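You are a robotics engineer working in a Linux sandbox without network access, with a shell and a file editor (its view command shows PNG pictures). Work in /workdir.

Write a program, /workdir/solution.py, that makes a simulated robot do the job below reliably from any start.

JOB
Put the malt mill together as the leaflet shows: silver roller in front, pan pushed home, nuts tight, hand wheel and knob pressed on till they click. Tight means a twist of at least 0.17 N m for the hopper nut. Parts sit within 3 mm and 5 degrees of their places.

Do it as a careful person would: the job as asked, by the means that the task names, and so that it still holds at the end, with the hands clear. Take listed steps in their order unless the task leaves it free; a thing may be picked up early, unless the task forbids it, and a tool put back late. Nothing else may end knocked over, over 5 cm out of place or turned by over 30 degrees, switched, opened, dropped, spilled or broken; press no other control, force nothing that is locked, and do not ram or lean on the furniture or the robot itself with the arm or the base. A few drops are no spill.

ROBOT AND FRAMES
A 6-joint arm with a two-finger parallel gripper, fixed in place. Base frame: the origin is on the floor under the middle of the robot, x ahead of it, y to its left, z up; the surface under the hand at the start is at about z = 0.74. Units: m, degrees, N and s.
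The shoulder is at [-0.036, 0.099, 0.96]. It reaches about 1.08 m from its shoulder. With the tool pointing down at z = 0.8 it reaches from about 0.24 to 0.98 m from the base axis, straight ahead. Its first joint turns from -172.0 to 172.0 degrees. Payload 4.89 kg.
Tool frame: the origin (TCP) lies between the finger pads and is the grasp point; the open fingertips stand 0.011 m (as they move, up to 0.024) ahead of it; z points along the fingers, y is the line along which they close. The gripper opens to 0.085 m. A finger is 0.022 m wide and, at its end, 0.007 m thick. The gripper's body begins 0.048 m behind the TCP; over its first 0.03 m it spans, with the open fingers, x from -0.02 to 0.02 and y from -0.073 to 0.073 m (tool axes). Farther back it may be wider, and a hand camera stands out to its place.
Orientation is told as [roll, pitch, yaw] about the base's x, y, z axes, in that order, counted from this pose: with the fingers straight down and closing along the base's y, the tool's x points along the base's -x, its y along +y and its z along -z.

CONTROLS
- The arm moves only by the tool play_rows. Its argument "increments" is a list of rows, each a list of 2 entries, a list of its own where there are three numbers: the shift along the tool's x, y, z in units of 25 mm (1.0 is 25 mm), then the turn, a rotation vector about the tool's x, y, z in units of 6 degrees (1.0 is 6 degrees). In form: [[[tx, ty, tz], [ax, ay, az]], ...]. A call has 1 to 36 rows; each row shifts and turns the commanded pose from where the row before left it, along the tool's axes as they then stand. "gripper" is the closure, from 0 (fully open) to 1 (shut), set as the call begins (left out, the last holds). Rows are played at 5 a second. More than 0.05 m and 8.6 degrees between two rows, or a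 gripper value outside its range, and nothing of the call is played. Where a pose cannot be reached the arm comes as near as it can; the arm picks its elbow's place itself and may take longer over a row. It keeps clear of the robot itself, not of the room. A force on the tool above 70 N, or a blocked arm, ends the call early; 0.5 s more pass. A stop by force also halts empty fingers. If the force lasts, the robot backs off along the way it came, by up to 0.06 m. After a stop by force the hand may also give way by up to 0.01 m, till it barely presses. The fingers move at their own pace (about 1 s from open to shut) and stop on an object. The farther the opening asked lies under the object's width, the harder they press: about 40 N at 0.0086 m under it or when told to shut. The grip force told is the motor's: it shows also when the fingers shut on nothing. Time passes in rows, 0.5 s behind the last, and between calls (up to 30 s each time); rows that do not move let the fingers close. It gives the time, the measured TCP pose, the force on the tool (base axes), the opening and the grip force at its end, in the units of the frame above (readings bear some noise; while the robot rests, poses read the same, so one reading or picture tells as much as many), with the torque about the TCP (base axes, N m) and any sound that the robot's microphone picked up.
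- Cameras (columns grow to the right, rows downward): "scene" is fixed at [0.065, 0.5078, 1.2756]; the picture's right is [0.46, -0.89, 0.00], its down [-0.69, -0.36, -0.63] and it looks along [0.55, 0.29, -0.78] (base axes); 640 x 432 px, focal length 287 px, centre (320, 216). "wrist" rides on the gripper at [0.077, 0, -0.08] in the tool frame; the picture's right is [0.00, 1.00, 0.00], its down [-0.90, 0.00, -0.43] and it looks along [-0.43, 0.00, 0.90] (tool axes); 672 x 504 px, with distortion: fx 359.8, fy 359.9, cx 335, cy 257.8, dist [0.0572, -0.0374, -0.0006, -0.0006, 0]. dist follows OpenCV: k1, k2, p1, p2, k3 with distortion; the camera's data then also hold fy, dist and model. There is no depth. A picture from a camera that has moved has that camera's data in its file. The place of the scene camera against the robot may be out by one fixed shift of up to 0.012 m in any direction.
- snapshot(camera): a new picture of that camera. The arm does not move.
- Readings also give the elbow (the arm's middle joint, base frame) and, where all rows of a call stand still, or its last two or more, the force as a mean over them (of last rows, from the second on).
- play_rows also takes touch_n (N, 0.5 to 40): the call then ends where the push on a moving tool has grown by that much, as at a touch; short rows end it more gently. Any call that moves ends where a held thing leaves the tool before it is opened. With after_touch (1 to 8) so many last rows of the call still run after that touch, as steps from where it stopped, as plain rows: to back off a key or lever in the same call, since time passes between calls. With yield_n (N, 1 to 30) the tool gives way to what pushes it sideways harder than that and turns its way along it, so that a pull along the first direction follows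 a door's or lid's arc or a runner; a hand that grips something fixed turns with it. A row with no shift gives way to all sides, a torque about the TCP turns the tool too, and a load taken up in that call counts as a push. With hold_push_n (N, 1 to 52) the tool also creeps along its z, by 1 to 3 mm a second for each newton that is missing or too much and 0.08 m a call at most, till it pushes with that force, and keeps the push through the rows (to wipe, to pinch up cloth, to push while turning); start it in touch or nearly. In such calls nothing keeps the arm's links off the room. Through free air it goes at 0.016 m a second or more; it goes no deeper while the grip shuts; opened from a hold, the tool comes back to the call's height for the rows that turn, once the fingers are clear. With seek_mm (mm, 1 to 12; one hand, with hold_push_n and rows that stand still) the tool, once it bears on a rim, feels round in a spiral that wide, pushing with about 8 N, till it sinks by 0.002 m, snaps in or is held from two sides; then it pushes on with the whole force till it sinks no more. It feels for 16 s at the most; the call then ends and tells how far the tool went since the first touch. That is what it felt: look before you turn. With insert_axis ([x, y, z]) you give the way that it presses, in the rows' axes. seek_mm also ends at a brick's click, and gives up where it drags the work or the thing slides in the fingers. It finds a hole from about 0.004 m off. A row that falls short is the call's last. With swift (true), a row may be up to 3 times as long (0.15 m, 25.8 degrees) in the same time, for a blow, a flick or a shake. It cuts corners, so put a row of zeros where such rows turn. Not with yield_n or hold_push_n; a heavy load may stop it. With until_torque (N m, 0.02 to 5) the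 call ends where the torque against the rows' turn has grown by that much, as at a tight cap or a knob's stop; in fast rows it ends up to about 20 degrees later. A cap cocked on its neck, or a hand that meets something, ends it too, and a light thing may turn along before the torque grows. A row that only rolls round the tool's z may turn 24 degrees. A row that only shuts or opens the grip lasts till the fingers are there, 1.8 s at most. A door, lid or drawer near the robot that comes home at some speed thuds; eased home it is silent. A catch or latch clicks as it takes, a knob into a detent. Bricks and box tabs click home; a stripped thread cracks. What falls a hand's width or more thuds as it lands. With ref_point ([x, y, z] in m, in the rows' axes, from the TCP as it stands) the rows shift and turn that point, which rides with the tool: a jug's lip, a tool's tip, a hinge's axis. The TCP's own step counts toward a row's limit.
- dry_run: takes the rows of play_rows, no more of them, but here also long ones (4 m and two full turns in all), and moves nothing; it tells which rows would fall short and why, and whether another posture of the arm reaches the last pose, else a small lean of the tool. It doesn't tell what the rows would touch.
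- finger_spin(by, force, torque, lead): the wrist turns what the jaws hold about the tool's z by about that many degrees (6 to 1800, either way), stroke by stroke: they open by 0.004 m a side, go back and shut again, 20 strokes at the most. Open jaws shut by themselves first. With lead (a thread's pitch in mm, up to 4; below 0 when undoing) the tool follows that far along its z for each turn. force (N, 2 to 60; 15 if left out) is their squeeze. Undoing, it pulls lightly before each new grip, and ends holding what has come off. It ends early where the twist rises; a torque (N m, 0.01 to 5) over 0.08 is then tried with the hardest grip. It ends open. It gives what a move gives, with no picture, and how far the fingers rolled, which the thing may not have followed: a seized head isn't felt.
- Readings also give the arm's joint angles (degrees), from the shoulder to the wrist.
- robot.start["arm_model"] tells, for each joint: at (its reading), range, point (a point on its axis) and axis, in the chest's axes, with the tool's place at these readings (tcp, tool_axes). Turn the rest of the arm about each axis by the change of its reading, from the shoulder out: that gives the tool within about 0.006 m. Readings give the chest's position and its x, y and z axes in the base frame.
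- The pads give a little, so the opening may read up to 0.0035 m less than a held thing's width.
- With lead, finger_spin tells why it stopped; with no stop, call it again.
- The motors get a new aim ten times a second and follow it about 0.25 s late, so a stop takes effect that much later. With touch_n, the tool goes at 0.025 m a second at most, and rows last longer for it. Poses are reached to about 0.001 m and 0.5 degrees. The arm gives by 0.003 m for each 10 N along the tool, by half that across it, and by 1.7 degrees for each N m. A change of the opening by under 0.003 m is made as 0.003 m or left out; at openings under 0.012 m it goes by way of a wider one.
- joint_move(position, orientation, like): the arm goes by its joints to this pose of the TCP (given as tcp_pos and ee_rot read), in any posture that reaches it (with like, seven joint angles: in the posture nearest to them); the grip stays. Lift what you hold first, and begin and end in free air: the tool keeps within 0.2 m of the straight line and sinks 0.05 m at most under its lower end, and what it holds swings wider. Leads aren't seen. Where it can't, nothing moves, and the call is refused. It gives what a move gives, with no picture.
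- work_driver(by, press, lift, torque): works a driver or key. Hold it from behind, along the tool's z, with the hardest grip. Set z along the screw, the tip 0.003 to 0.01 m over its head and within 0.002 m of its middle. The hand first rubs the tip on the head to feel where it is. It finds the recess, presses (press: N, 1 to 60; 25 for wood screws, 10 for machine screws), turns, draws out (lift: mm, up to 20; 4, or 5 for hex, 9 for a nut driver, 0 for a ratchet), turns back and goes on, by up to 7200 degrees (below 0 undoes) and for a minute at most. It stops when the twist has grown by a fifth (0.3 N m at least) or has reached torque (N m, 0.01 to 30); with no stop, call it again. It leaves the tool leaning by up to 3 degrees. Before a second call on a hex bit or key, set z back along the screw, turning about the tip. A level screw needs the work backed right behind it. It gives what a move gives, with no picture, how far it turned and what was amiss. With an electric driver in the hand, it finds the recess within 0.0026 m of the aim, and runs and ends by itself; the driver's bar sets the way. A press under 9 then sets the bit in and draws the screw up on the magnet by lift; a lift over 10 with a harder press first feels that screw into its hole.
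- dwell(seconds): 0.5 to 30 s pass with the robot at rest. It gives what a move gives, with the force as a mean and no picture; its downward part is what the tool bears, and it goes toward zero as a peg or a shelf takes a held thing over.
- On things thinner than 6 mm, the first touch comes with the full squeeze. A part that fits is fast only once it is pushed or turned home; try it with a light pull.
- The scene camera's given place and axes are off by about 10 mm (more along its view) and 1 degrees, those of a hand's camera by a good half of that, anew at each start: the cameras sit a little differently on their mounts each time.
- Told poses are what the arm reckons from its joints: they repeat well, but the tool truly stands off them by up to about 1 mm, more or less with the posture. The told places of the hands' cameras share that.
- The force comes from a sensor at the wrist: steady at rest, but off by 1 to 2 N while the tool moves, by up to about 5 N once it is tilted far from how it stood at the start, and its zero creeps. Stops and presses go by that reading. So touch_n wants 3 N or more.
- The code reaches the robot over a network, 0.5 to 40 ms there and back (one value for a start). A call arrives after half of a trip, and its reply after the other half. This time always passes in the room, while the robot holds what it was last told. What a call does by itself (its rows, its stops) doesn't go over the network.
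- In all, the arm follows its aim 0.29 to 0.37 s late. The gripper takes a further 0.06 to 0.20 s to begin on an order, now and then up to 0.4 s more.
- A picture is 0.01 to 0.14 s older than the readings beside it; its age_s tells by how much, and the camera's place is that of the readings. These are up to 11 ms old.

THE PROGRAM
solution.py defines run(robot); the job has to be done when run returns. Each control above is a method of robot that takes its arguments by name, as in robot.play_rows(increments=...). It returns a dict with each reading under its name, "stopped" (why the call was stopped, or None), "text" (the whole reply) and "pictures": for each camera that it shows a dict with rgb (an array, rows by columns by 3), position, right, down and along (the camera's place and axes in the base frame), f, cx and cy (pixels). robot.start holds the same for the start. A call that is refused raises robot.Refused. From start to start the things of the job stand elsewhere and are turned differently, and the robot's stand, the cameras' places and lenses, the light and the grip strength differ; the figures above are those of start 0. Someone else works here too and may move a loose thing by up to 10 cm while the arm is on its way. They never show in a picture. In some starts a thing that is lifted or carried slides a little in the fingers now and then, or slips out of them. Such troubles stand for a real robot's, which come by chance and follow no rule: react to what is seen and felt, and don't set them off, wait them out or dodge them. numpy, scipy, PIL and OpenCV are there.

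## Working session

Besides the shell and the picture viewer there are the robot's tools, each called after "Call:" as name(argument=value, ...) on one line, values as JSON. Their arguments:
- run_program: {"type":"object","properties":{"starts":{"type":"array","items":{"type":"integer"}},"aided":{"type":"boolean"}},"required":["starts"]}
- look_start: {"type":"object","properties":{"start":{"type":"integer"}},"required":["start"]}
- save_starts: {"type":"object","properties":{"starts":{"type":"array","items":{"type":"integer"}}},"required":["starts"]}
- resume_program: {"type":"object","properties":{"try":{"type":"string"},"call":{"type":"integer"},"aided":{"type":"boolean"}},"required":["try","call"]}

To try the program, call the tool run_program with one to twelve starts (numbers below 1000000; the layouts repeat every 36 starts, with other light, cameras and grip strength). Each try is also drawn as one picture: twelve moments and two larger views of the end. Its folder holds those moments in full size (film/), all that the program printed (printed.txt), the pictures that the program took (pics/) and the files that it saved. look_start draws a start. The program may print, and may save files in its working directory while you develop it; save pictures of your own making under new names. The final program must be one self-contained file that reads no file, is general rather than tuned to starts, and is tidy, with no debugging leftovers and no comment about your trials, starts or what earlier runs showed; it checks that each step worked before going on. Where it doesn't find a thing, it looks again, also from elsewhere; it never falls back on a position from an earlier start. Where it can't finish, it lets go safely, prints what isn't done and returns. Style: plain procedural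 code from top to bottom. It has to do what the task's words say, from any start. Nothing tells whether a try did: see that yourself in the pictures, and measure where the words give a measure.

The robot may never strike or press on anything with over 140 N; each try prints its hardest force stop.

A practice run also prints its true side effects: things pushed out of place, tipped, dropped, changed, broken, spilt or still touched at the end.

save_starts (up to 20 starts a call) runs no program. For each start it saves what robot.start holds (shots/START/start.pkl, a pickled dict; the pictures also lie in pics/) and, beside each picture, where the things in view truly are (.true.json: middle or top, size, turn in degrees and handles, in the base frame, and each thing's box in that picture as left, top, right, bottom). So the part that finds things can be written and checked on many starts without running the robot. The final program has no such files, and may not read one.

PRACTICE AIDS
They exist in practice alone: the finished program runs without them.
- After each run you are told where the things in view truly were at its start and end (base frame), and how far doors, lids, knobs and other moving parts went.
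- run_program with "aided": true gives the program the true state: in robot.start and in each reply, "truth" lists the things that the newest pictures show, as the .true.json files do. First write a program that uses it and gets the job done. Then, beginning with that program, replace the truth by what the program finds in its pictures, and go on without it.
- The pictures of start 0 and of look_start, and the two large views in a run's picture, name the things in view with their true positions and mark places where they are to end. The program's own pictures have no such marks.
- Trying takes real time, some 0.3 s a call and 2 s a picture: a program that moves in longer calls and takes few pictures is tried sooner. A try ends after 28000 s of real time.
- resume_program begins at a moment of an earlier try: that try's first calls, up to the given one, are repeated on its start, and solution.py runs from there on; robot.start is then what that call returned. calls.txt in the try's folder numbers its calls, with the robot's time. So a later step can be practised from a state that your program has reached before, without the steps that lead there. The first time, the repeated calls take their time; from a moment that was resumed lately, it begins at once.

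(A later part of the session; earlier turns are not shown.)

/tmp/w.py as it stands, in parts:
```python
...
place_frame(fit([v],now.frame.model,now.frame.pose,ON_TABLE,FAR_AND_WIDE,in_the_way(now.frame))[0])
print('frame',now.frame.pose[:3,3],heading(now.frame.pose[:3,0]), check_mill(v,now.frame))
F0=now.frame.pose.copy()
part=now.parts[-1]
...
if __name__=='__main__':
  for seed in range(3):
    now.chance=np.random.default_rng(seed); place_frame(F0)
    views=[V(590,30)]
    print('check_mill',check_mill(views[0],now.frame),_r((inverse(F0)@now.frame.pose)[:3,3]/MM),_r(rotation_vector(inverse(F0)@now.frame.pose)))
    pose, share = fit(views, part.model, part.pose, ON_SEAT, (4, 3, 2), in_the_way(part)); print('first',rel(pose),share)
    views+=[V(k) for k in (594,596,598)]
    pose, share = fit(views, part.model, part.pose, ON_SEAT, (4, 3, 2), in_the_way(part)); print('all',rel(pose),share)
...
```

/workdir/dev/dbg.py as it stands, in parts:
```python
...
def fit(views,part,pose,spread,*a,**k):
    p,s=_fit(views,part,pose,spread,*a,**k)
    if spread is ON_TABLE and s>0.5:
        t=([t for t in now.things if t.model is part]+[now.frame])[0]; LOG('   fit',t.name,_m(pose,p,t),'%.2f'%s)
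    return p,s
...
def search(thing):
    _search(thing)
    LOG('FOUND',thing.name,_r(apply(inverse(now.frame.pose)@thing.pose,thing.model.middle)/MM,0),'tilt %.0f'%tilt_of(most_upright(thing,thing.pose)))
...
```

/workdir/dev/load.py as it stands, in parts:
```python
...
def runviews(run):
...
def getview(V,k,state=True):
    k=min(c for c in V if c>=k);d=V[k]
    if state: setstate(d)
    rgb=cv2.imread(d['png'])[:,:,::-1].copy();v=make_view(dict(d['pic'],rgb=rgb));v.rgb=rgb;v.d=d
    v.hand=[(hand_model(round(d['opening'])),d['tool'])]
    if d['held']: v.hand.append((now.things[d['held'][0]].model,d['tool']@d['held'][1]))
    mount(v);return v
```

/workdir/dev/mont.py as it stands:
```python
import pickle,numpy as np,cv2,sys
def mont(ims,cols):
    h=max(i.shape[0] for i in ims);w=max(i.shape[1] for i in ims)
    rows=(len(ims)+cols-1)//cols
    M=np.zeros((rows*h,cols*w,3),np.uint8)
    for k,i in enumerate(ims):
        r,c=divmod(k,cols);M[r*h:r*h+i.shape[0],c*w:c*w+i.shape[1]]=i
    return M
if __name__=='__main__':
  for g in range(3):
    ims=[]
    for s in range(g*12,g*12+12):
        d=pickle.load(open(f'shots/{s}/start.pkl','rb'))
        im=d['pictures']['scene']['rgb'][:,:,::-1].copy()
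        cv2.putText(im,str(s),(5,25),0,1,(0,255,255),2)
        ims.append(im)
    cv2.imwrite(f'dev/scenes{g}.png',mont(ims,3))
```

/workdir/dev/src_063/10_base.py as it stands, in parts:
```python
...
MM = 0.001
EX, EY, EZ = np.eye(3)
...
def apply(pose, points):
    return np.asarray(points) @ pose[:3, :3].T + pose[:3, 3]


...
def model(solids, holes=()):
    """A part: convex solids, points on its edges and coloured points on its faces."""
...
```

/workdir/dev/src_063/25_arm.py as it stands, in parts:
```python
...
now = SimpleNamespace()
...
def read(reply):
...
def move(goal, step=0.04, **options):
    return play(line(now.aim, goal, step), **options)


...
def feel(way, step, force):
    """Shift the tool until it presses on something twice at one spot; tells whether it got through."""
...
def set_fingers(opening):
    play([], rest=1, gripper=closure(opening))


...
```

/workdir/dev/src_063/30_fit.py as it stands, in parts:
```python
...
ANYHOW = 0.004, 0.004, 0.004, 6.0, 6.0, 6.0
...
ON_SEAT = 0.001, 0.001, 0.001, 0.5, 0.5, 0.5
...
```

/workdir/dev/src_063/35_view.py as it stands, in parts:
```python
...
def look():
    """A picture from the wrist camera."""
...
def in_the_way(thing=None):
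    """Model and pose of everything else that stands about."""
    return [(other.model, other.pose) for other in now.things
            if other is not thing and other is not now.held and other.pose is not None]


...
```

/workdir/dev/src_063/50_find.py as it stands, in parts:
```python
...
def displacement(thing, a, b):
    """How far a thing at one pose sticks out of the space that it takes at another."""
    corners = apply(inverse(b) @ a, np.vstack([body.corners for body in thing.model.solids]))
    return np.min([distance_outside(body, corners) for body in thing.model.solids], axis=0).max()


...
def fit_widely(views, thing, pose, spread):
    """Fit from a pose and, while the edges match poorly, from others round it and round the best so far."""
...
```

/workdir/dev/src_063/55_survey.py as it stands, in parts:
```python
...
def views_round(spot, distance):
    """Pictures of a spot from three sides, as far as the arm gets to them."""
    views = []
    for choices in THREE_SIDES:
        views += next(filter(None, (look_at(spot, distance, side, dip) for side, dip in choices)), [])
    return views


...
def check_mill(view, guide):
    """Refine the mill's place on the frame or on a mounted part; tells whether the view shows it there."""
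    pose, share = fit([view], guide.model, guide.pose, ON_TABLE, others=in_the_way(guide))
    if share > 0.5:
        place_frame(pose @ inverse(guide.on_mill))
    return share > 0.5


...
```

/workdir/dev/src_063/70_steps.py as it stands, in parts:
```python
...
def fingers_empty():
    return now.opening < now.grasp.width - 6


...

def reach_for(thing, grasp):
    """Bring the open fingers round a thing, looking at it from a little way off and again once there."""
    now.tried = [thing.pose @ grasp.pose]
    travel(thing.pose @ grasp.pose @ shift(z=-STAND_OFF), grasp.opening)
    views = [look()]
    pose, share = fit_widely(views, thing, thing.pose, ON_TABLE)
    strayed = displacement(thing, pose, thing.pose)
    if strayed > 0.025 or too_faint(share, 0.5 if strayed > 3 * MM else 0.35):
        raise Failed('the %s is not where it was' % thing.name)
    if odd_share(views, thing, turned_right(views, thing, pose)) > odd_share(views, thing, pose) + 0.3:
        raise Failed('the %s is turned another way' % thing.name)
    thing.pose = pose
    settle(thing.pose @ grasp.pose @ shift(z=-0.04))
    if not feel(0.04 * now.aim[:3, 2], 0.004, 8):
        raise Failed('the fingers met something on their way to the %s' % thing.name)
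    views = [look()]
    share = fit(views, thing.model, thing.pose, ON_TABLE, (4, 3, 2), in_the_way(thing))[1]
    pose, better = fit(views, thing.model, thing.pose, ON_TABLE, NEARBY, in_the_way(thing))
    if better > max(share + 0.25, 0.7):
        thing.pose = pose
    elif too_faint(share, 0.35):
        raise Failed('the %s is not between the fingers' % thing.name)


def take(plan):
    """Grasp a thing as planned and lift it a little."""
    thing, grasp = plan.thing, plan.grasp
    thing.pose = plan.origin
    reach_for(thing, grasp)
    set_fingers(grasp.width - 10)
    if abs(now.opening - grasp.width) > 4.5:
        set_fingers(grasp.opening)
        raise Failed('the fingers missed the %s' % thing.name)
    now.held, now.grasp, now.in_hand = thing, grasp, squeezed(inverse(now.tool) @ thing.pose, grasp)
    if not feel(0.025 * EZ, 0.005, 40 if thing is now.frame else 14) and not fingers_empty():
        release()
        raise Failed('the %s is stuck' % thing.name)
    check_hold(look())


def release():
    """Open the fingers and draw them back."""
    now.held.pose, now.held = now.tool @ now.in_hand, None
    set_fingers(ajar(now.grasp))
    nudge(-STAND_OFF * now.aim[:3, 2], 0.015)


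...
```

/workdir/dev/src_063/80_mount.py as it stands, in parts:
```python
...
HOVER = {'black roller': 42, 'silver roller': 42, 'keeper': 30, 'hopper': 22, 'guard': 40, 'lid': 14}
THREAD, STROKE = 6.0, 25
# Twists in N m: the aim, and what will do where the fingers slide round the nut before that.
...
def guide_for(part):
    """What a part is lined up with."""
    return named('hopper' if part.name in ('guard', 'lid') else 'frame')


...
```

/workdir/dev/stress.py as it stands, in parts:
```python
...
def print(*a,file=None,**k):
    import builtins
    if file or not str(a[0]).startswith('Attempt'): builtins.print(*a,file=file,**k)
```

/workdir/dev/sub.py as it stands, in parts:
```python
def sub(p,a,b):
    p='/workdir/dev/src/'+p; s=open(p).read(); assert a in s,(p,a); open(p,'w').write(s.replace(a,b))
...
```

```bash
cd /workdir && grep -n "check_mill" dev/src/*.py dev/dbg.py; grep -n "def is_seated" -A20 dev/src/80_mount.py; python3 - <<'E'
import glob,re,collections,numpy as np
S=collections.defaultdict(list)
for f in glob.glob('/workdir/runs/0[345]*/log.txt'):
    prev=None; name=None
    for l in open(f):
        m=re.search(r'(?:mount_part|SHIFT|face_frame) ([a-z ]+?) (?:#|w )',l)
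        if m: name=m.group(1)
        m=re.search(r"\{'touch_n': ([\d.]+)\} F \[([-\d., ]+)\] w ([\d.]+) (.*)",l)
        if not m: continue
        F=np.array(eval(m.group(2))); t=float(m.group(1))
        if t in(14.,40.) and prev is not None and prev[0]==8. and 'stopped' not in m.group(4): S[(name,t)].append(prev[1][2]-F[2])
        prev=(t,F)
for k,v in sorted(S.items()): print(k,len(v),np.round(np.percentile(v,[0,50,99,100]),1))
E
grep -c examined runs/05[7]*/log.txt runs/04[0-3]*/log.txt | awk -F: '{s+=$2} END{print s}'
```

```text
dev/src/55_survey.py:150:def check_mill(view, guide):
dev/src/55_survey.py:163:    if views and check_mill(views[0], frame):
dev/src/80_mount.py:21:        if not check_mill(view, guide_for(now.held)):
dev/src/80_mount.py:154:    check_mill(views[0], guide_for(part))
151:def is_seated(part):
152-    """Whether pictures show a part on its seat; where the first leaves doubt, it looks from other sides."""
153-    views = [look()]
154-    check_mill(views[0], guide_for(part))
155-    pose, share = fit(views, part.model, part.pose, ON_SEAT, (4, 3, 2), in_the_way(part))
156-    LOG('seated', part.name, _m(part.pose, pose, part), '%.2f' % share)
157-    if share > 0.7 and displacement(part, pose, part.pose) < 2 * MM:
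158-        return True
159-    views += views_round(apply(part.pose, part.model.middle), 0.25)
160-    pose, share = fit(views, part.model, part.pose, ON_SEAT, (4, 3, 2), in_the_way(part))
161-    other, other_share = fit_widely(views, part, pose, ANYHOW)
162-    LOG('examined', part.name, len(views), _m(part.pose, pose, part), '%.2f' % share, _m(part.pose, other, part), '%.2f' % other_share)
163-    pose, share = (other, other_share) if other_share > share + 0.05 else (pose, share)
164-    return share > 0.35 and displacement(part, pose, part.pose) < 3 * MM
165-
166-
167-def mount_part(part):
168-    seat = fetch(part)
169-    if part.name == 'pan':
170-        slide_in_pan(seat)
171-    elif part.name == 'nut':
('black roller', 14.0) 155 [3.1 4.7 5.8 6.1]
('frame', 40.0) 118 [18.9 23.1 24.4 24.7]
('guard', 14.0) 137 [-0.4  0.9  1.7  2.2]
('hand wheel', 14.0) 153 [0.2 1.2 2.1 2.3]
('hopper', 14.0) 181 [1.  2.3 3.2 3.3]
('keeper', 14.0) 318 [1.  2.2 3.7 4.1]
('knob', 14.0) 164 [-1.1  0.7  1.7  2.3]
('lid', 14.0) 131 [-0.2  1.   2.3  2.5]
('nut', 14.0) 272 [-0.4  0.7  1.7  3.4]
('pan', 14.0) 162 [-0.5  1.2  2.1  2.5]
('silver roller', 14.0) 147 [3.5 4.7 5.7 5.9]
50
```

```bash
cd /workdir && python3 - <<'E'
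exec(open('/workdir/dev/sub.py').read())
sub('55_survey.py','''def check_mill(view, guide):
    """Refine the mill's place on the frame or on a mounted part; tells whether the view shows it there."""
    pose, share = fit([view], guide.model''','''def check_mill(views, guide):
    """Refine the mill's place on the frame or on a mounted part; tells whether the views show it there."""
    pose, share = fit(views, guide.model''')
sub('55_survey.py','check_mill(views[0], frame)','check_mill(views, frame)')
sub('80_mount.py','check_mill(view, guide_for(now.held))','check_mill([view], guide_for(now.held))')
sub('80_mount.py','''    """Whether pictures show a part on its seat; where the first leaves doubt, it looks from other sides."""
    views = [look()]
    check_mill(views[0], guide_for(part))
''','''    """Whether pictures show a part on its seat; where the first leaves doubt, it looks from other sides.

    A part that has clicked or come tight is known to be home, and only has to be seen to be there.
    """
    views = [look()]
    check_mill(views, guide_for(part))
''')
sub('80_mount.py','''    views += views_round(apply(part.pose, part.model.middle), 0.25)
''','''    views += views_round(apply(part.pose, part.model.middle), 0.25)
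    check_mill(views, guide_for(part))
''')
sub('80_mount.py','''displacement(part, pose, part.pose) < 3 * MM
''','''displacement(part, pose, part.pose) < (10 if part.name in FASTENED else 3) * MM
''')
sub('80_mount.py','''THREAD, STROKE =''','''FASTENED = 'nut', 'knob', 'hand wheel'
THREAD, STROKE =''')
sub('70_steps.py','''    reach_for(thing, grasp)
    set_fingers(grasp.width - 10)
''','''    reach_for(thing, grasp)
    start, unloaded, heaviest = now.aim, now.force[2], 36 if thing is now.frame else 10
    set_fingers(grasp.width - 10)
''')
sub('70_steps.py','''    if not feel(0.025 * EZ, 0.005, 40 if thing is now.frame else 14) and not fingers_empty():
        release()
''','''    lifted = feel(0.025 * EZ, 0.005, heaviest + 4) and unloaded - now.force[2] < heaviest
    if not lifted and not fingers_empty():
        move(start, 0.005, touch_n=heaviest + 4)
        release()
''')
sub('70_steps.py','''"""Grasp a thing as planned and lift it a little."""''','''"""Grasp a thing as planned and lift it a little; one that holds on to something is put back."""''')
E
diff -r dev/src_063 dev/src | grep '^[<>]' | cut -c1-150; sed -i 's/check_mill(v,now.frame)/check_mill([v],now.frame)/; s/check_mill(views\[0\],now.frame)/check_mill(views,now.frame)/; s/^    views+=\[V(k) for k in (594,596,598)\]/&; print(check_mill(views,now.frame),_r((inverse(F0)@now.frame.pose)[:3,3]\/MM))/; s/range(3)/range(1)/' /tmp/w.py; python3 /tmp/w.py | tail -8; sed -n 1,13p dev/dbg.py | cut -c1-220; grep -n "def runviews" -A16 dev/load.py | cut -c1-200; grep -n "def getview" -A12 dev/load.py | cut -c1-220
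```

```text
< def check_mill(view, guide):
<     """Refine the mill's place on the frame or on a mounted part; tells whether the view shows it there."""
<     pose, share = fit([view], guide.model, guide.pose, ON_TABLE, others=in_the_way(guide))
> def check_mill(views, guide):
>     """Refine the mill's place on the frame or on a mounted part; tells whether the views show it there."""
>     pose, share = fit(views, guide.model, guide.pose, ON_TABLE, others=in_the_way(guide))
<     if views and check_mill(views[0], frame):
>     if views and check_mill(views, frame):
<     """Grasp a thing as planned and lift it a little."""
>     """Grasp a thing as planned and lift it a little; one that holds on to something is put back."""
>     start, unloaded, heaviest = now.aim, now.force[2], 36 if thing is now.frame else 10
<     if not feel(0.025 * EZ, 0.005, 40 if thing is now.frame else 14) and not fingers_empty():
>     lifted = feel(0.025 * EZ, 0.005, heaviest + 4) and unloaded - now.force[2] < heaviest
>     if not lifted and not fingers_empty():
>         move(start, 0.005, touch_n=heaviest + 4)
> FASTENED = 'nut', 'knob', 'hand wheel'
<         if not check_mill(view, guide_for(now.held)):
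>         if not check_mill([view], guide_for(now.held)):
<     """Whether pictures show a part on its seat; where the first leaves doubt, it looks from other sides."""
>     """Whether pictures show a part on its seat; where the first leaves doubt, it looks from other sides.
> 
>     A part that has clicked or come tight is known to be home, and only has to be seen to be there.
>     """
<     check_mill(views[0], guide_for(part))
>     check_mill(views, guide_for(part))
>     check_mill(views, guide_for(part))
<     return share > 0.35 and displacement(part, pose, part.pose) < 3 * MM
>     return share > 0.35 and displacement(part, pose, part.pose) < (10 if part.name in FASTENED else 3) * MM
check_mill True [-3.0, -0.5, 0.0] [0.0, 0.0, 0.3]
first ([1.6, -1.0, 0.2], [0.0, -0.1, -0.4], 'disp 2.0') 0.8658536585365854
True [-0.9, -0.5, 0.4]
all ([-0.5, -0.6, -0.1], [0.4, -0.0, -0.4], 'disp 1.0') 0.8408018867924528
wide ([-0.6, -0.6, -0.1], [0.5, 0.0, -0.4], 'disp 1.1') 0.820543093270366
601 [(([-0.0, 1.0, -2.2], [0.5, 0.2, -0.1], 'disp 2.6'), np.float64(0.975609756097561))]
618 [(([-1.5, -0.3, 1.1], [0.2, 0.0, -0.3], 'disp 1.8'), np.float64(0.8491379310344828))]
645 [(([-0.8, -0.4, 0.3], [0.1, -0.4, -0.1], 'disp 1.1'), np.float64(0.7572815533980582))]


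import pickle as _pk, time as _tm, re as _re
_log=open('log.txt','w',buffering=1); _vf=open('views.pkl','wb')
def LOG(*a): print('%6.1f'%now.reply['time_s'],*a,file=_log)
def _r(x,n=1): return np.round(np.asarray(x,float),n).tolist()
def _d(a,b):
    d=inverse(a)@b; return _r(np.r_[d[:3,3]/MM,rotation_vector(d)])
def _m(a,b,t):
    m=shift(*t.model.middle); return _d(a@m,b@m)
def _state():
    return dict(calls=now.robot.n,aim=now.aim,tool=now.tool,opening=now.opening,mount=now.mount,zoom=now.zoom,table=now.table,room=now.room,outline=now.outline,tint=now.tint,
        held=None if now.held is None else ([t is now.held for t in now.things].index(True),now.in_hand,now.grasp.pose,now.grasp.width),things=[(t.pose,t.on_mill) for t in now.things])
45:def runviews(run):
46-    folder=sorted(glob.glob('/workdir/runs/%s'%(run[:-1] if run.endswith('/') else run+'*')))[0];V={}
47-    with open(folder+'/views.pkl','rb') as f:
48-        while True:
49-            try: d=pickle.load(f)
50-            except Exception: break
51-            d['folder']=folder;V[d['calls']]=d
52-    pics=sorted(glob.glob(folder+'/pics/*_wrist.png'),key=lambda p:int(p.split('/')[-1].split('_')[0]))[1:]
53-    for d,p in zip(list(V.values())[::-1],pics[::-1]): d['png']=p
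54-    fresh();return V
55-def setstate(d):
56-    for k in 'aim tool opening mount zoom table room outline tint'.split(): setattr(now,k,d[k])
57-    for t,(p,o) in zip(now.things,d['things']): t.pose,t.on_mill=p,o
58-    now.held=None
59-    if d['held']:
60-        now.held,now.in_hand=now.things[d['held'][0]],d['held'][1];now.grasp=SimpleNamespace(pose=d['held'][2],width=d['held'][3])
61-def getview(V,k,state=True):
61:def getview(V,k,state=True):
62-    k=min(c for c in V if c>=k);d=V[k]
63-    if state: setstate(d)
64-    rgb=cv2.imread(d['png'])[:,:,::-1].copy();v=make_view(dict(d['pic'],rgb=rgb));v.rgb=rgb;v.d=d
65-    v.hand=[(hand_model(round(d['opening'])),d['tool'])]
66-    if d['held']: v.hand.append((now.things[d['held'][0]].model,d['tool']@d['held'][1]))
67-    mount(v);return v
```

```bash
cd /workdir && cat > /tmp/reg.py <<'E'
exec(open('/workdir/dev/load.py').read())
import re
out=[]
for f in sorted(glob.glob('/workdir/runs/057*/log.txt')+glob.glob('/workdir/runs/04[0-3]*/log.txt')):
    looks=[];V=None
    for l in open(f):
        m=re.search(r'#(\d+) look',l)
        if m: looks.append(int(m.group(1)))
        m=re.search(r'examined ([a-z ]+) (\d) ',l)
        if not m: continue
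        if V is None: V=runviews(f.split('/')[-2]+'/')
        views=[getview(V,k) for k in looks[-int(m.group(2)):]]
        part=[p for p in now.parts if p.name==m.group(1) and p.on_mill is not None][-1]
        res=[]
        for refit in 0,1:
            if refit: check_mill(views,guide_for(part))
            now.chance=np.random.default_rng(0)
            pose, share = fit(views, part.model, part.pose, ON_SEAT, (4, 3, 2), in_the_way(part))
            other, os_ = fit_widely(views, part, pose, ANYHOW)
            pose, share = (other, os_) if os_ > share + 0.05 else (pose, share)
            res+=[displacement(part,pose,part.pose)/MM,share]
        out.append(res); print(f.split('/')[-2][:14],part.name,'%.1f %.2f -> %.1f %.2f'%tuple(res),end=' | ',flush=True)
print(); print(np.median(out,axis=0),np.mean(out,axis=0))
E
time python3 /tmp/reg.py
```

```text
040_start119 pan 2.2 0.70 -> 2.2 0.71 | 040_start120 pan 2.6 0.67 -> 2.5 0.68 | 040_start124 black roller 0.7 0.59 -> 0.6 0.61 | 040_start95 guard 0.8 0.77 -> 0.8 0.77 | 040_start97 knob 1.0 0.80 -> 0.6 0.79 | 040_start98 pan 2.9 0.69 -> 2.6 0.70 | 040_start98 black roller 1.1 0.62 -> 1.3 0.68 | 040_start98 lid 2.2 0.81 -> 2.0 0.80 | 040_start98 hand wheel 1.6 0.82 -> 0.9 0.82 | 040_start98 lid 2.3 0.84 -> 2.3 0.84 | 041_start30240 pan 1.1 0.60 -> 1.1 0.62 | 041_start30240 guard 0.9 0.74 -> 0.7 0.74 | 041_start73587 pan 1.6 0.65 -> 1.5 0.66 | 041_start87389 pan 1.7 0.69 -> 1.7 0.70 | 042_start17282 pan 1.3 0.66 -> 1.1 0.66 | 042_start30968 pan 2.3 0.74 -> 2.2 0.74 | 042_start69292 black roller 1.0 0.70 -> 1.0 0.69 | 042_start90022 pan 1.1 0.63 -> 1.0 0.65 | 042_start90022 guard 1.1 0.76 -> 1.2 0.76 | 042_start97067 pan 0.6 0.68 -> 0.7 0.68 | 043_start2012 pan 1.2 0.65 -> 1.7 0.66 | 043_start2014 pan 1.4 0.69 -> 1.4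 0.69 | 043_start2016 pan 1.3 0.61 -> 1.4 0.62 | 043_start2016 silver roller 1.0 0.56 -> 0.9 0.55 | 043_start2017 knob 1.1 0.85 -> 0.7 0.87 | 043_start2018 pan 0.9 0.66 -> 0.7 0.65 | 043_start2018 black roller 6.9 0.69 -> 1.2 0.63 | 043_start2018 black roller 1.5 0.61 -> 1.1 0.62 | 057_start3032 pan 3.0 0.64 -> 2.7 0.61 | 057_start3032 black roller 1.0 0.65 -> 1.3 0.61 | 057_start3032 guard 0.7 0.70 -> 0.9 0.70 | 057_start3032 knob 0.7 0.76 -> 0.8 0.76 | 057_start3032 hand wheel 0.7 0.73 -> 0.7 0.74 | 057_start3038 pan 0.8 0.65 -> 0.7 0.66 | 057_start3038 guard 1.1 0.79 -> 1.1 0.80 | 057_start3048 black roller 0.9 0.69 -> 0.7 0.69 | 057_start3077 pan 1.5 0.61 -> 1.5 0.61 | 057_start3077 black roller 0.4 0.63 -> 0.4 0.66 | 057_start3079 pan 1.8 0.64 -> 1.7 0.65 | 057_start3079 nut 0.3 0.68 -> 0.3 0.69 | 057_start3079 guard 0.8 0.68 -> 0.9 0.68 | 057_start3079 hand wheel 0.5 0.77 -> 0.8 0.77 | 057_start3082 pan 2.6 0.58 -> 2.3 0.62 | 057_start3116 pan 2.2 0.70 -> 2.1 0.69 | 057_start3116 black roller 1.1 0.62 -> 1.1 0.68 | 057_start3170 pan 1.8 0.65 -> 1.6 0.65 | 057_start3170 black roller 0.4 0.58 -> 1.8 0.63 | 057_start3170 guard 1.4 0.67 -> 1.4 0.66 | 057_start3178 black roller 0.4 0.60 -> 0.4 0.60 | 057_start3178 guard 1.3 0.75 -> 1.3 0.75 | 
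[1.109 0.678 1.144 0.677] [1.419 0.685 1.277 0.69 ]
real	5m20.252s
user	5m19.485s
sys	0m0.192s
```

```bash
cd /workdir; cat dev/final.sh; ls dev/src; wc -l dev/src/*.py; diff <(cat dev/src_063/*.py) <(cat dev/src/*.py)
```

```text
#!/bin/bash
cd /workdir; cat dev/src/*.py | grep -v '^ *LOG(' > solution.py; python3 -c "import ast;ast.parse(open('solution.py').read())"; wc -l solution.py
10_base.py
20_parts.py
25_arm.py
30_fit.py
35_view.py
40_things.py
50_find.py
52_stray.py
55_survey.py
60_plan.py
65_frame.py
70_steps.py
80_mount.py
   233 dev/src/10_base.py
   123 dev/src/20_parts.py
   323 dev/src/25_arm.py
   136 dev/src/30_fit.py
    83 dev/src/35_view.py
   143 dev/src/40_things.py
   282 dev/src/50_find.py
   116 dev/src/52_stray.py
   173 dev/src/55_survey.py
    64 dev/src/60_plan.py
    60 dev/src/65_frame.py
   280 dev/src/70_steps.py
   251 dev/src/80_mount.py
  2267 total
1589,1591c1589,1591
< def check_mill(view, guide):
<     """Refine the mill's place on the frame or on a mounted part; tells whether the view shows it there."""
<     pose, share = fit([view], guide.model, guide.pose, ON_TABLE, others=in_the_way(guide))
---
> def check_mill(views, guide):
>     """Refine the mill's place on the frame or on a mounted part; tells whether the views show it there."""
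>     pose, share = fit(views, guide.model, guide.pose, ON_TABLE, others=in_the_way(guide))
1602c1602
<     if views and check_mill(views[0], frame):
---
>     if views and check_mill(views, frame):
1803c1803
<     """Grasp a thing as planned and lift it a little."""
---
>     """Grasp a thing as planned and lift it a little; one that holds on to something is put back."""
1806a1807
>     start, unloaded, heaviest = now.aim, now.force[2], 36 if thing is now.frame else 10
1812c1813,1815
<     if not feel(0.025 * EZ, 0.005, 40 if thing is now.frame else 14) and not fingers_empty():
---
>     lifted = feel(0.025 * EZ, 0.005, heaviest + 4) and unloaded - now.force[2] < heaviest
>     if not lifted and not fingers_empty():
>         move(start, 0.005, touch_n=heaviest + 4)
2018a2022
> FASTENED = 'nut', 'knob', 'hand wheel'
2034c2038
<         if not check_mill(view, guide_for(now.held)):
---
>         if not check_mill([view], guide_for(now.held)):
2165c2169,2172
<     """Whether pictures show a part on its seat; where the first leaves doubt, it looks from other sides."""
---
>     """Whether pictures show a part on its seat; where the first leaves doubt, it looks from other sides.
> 
>     A part that has clicked or come tight is known to be home, and only has to be seen to be there.
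>     """
2167c2174
<     check_mill(views[0], guide_for(part))
---
>     check_mill(views, guide_for(part))
2172a2180
>     check_mill(views, guide_for(part))
2177c2185
<     return share > 0.35 and displacement(part, pose, part.pose) < 3 * MM
---
>     return share > 0.35 and displacement(part, pose, part.pose) < (10 if part.name in FASTENED else 3) * MM
```

```bash
cd /workdir; dev/final.sh; awk 'length>120' solution.py | wc -l; grep -n 'LOG' solution.py; python3 -m pyflakes solution.py 2>&1 | head; cp solution.py dev/final_064.py; rm -rf dev/src_064; cp -r dev/src dev/src_064; sed -n 1795,1830p solution.py
```

```text
2252 solution.py
0
python3.13: No module named pyflakes
def take(plan):
    """Grasp a thing as planned and lift it a little; one that holds on to something is put back."""
    thing, grasp = plan.thing, plan.grasp
    thing.pose = plan.origin
    reach_for(thing, grasp)
    start, unloaded, heaviest = now.aim, now.force[2], 36 if thing is now.frame else 10
    set_fingers(grasp.width - 10)
    if abs(now.opening - grasp.width) > 4.5:
        set_fingers(grasp.opening)
        raise Failed('the fingers missed the %s' % thing.name)
    now.held, now.grasp, now.in_hand = thing, grasp, squeezed(inverse(now.tool) @ thing.pose, grasp)
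    lifted = feel(0.025 * EZ, 0.005, heaviest + 4) and unloaded - now.force[2] < heaviest
    if not lifted and not fingers_empty():
        move(start, 0.005, touch_n=heaviest + 4)
        release()
        raise Failed('the %s is stuck' % thing.name)
    check_hold(look())


def release():
    """Open the fingers and draw them back."""
    now.held.pose, now.held = now.tool @ now.in_hand, None
    set_fingers(ajar(now.grasp))
    nudge(-STAND_OFF * now.aim[:3, 2], 0.015)


def stands_high(goal):
    """Whether the held thing's lowest point is well above where it would be at a goal pose."""
    actual, wanted = (apply(pose, now.held.model.corners)[:, 2].min() for pose in (now.tool @ now.in_hand, goal))
    return not fingers_empty() and actual > wanted + 0.008


def set_down(goal):
    """Put the held thing on the table."""
    thing, now.tried = now.held, [goal @ inverse(now.in_hand)]
    travel(shift(z=0.03) @ goal @ inverse(now.in_hand))
```

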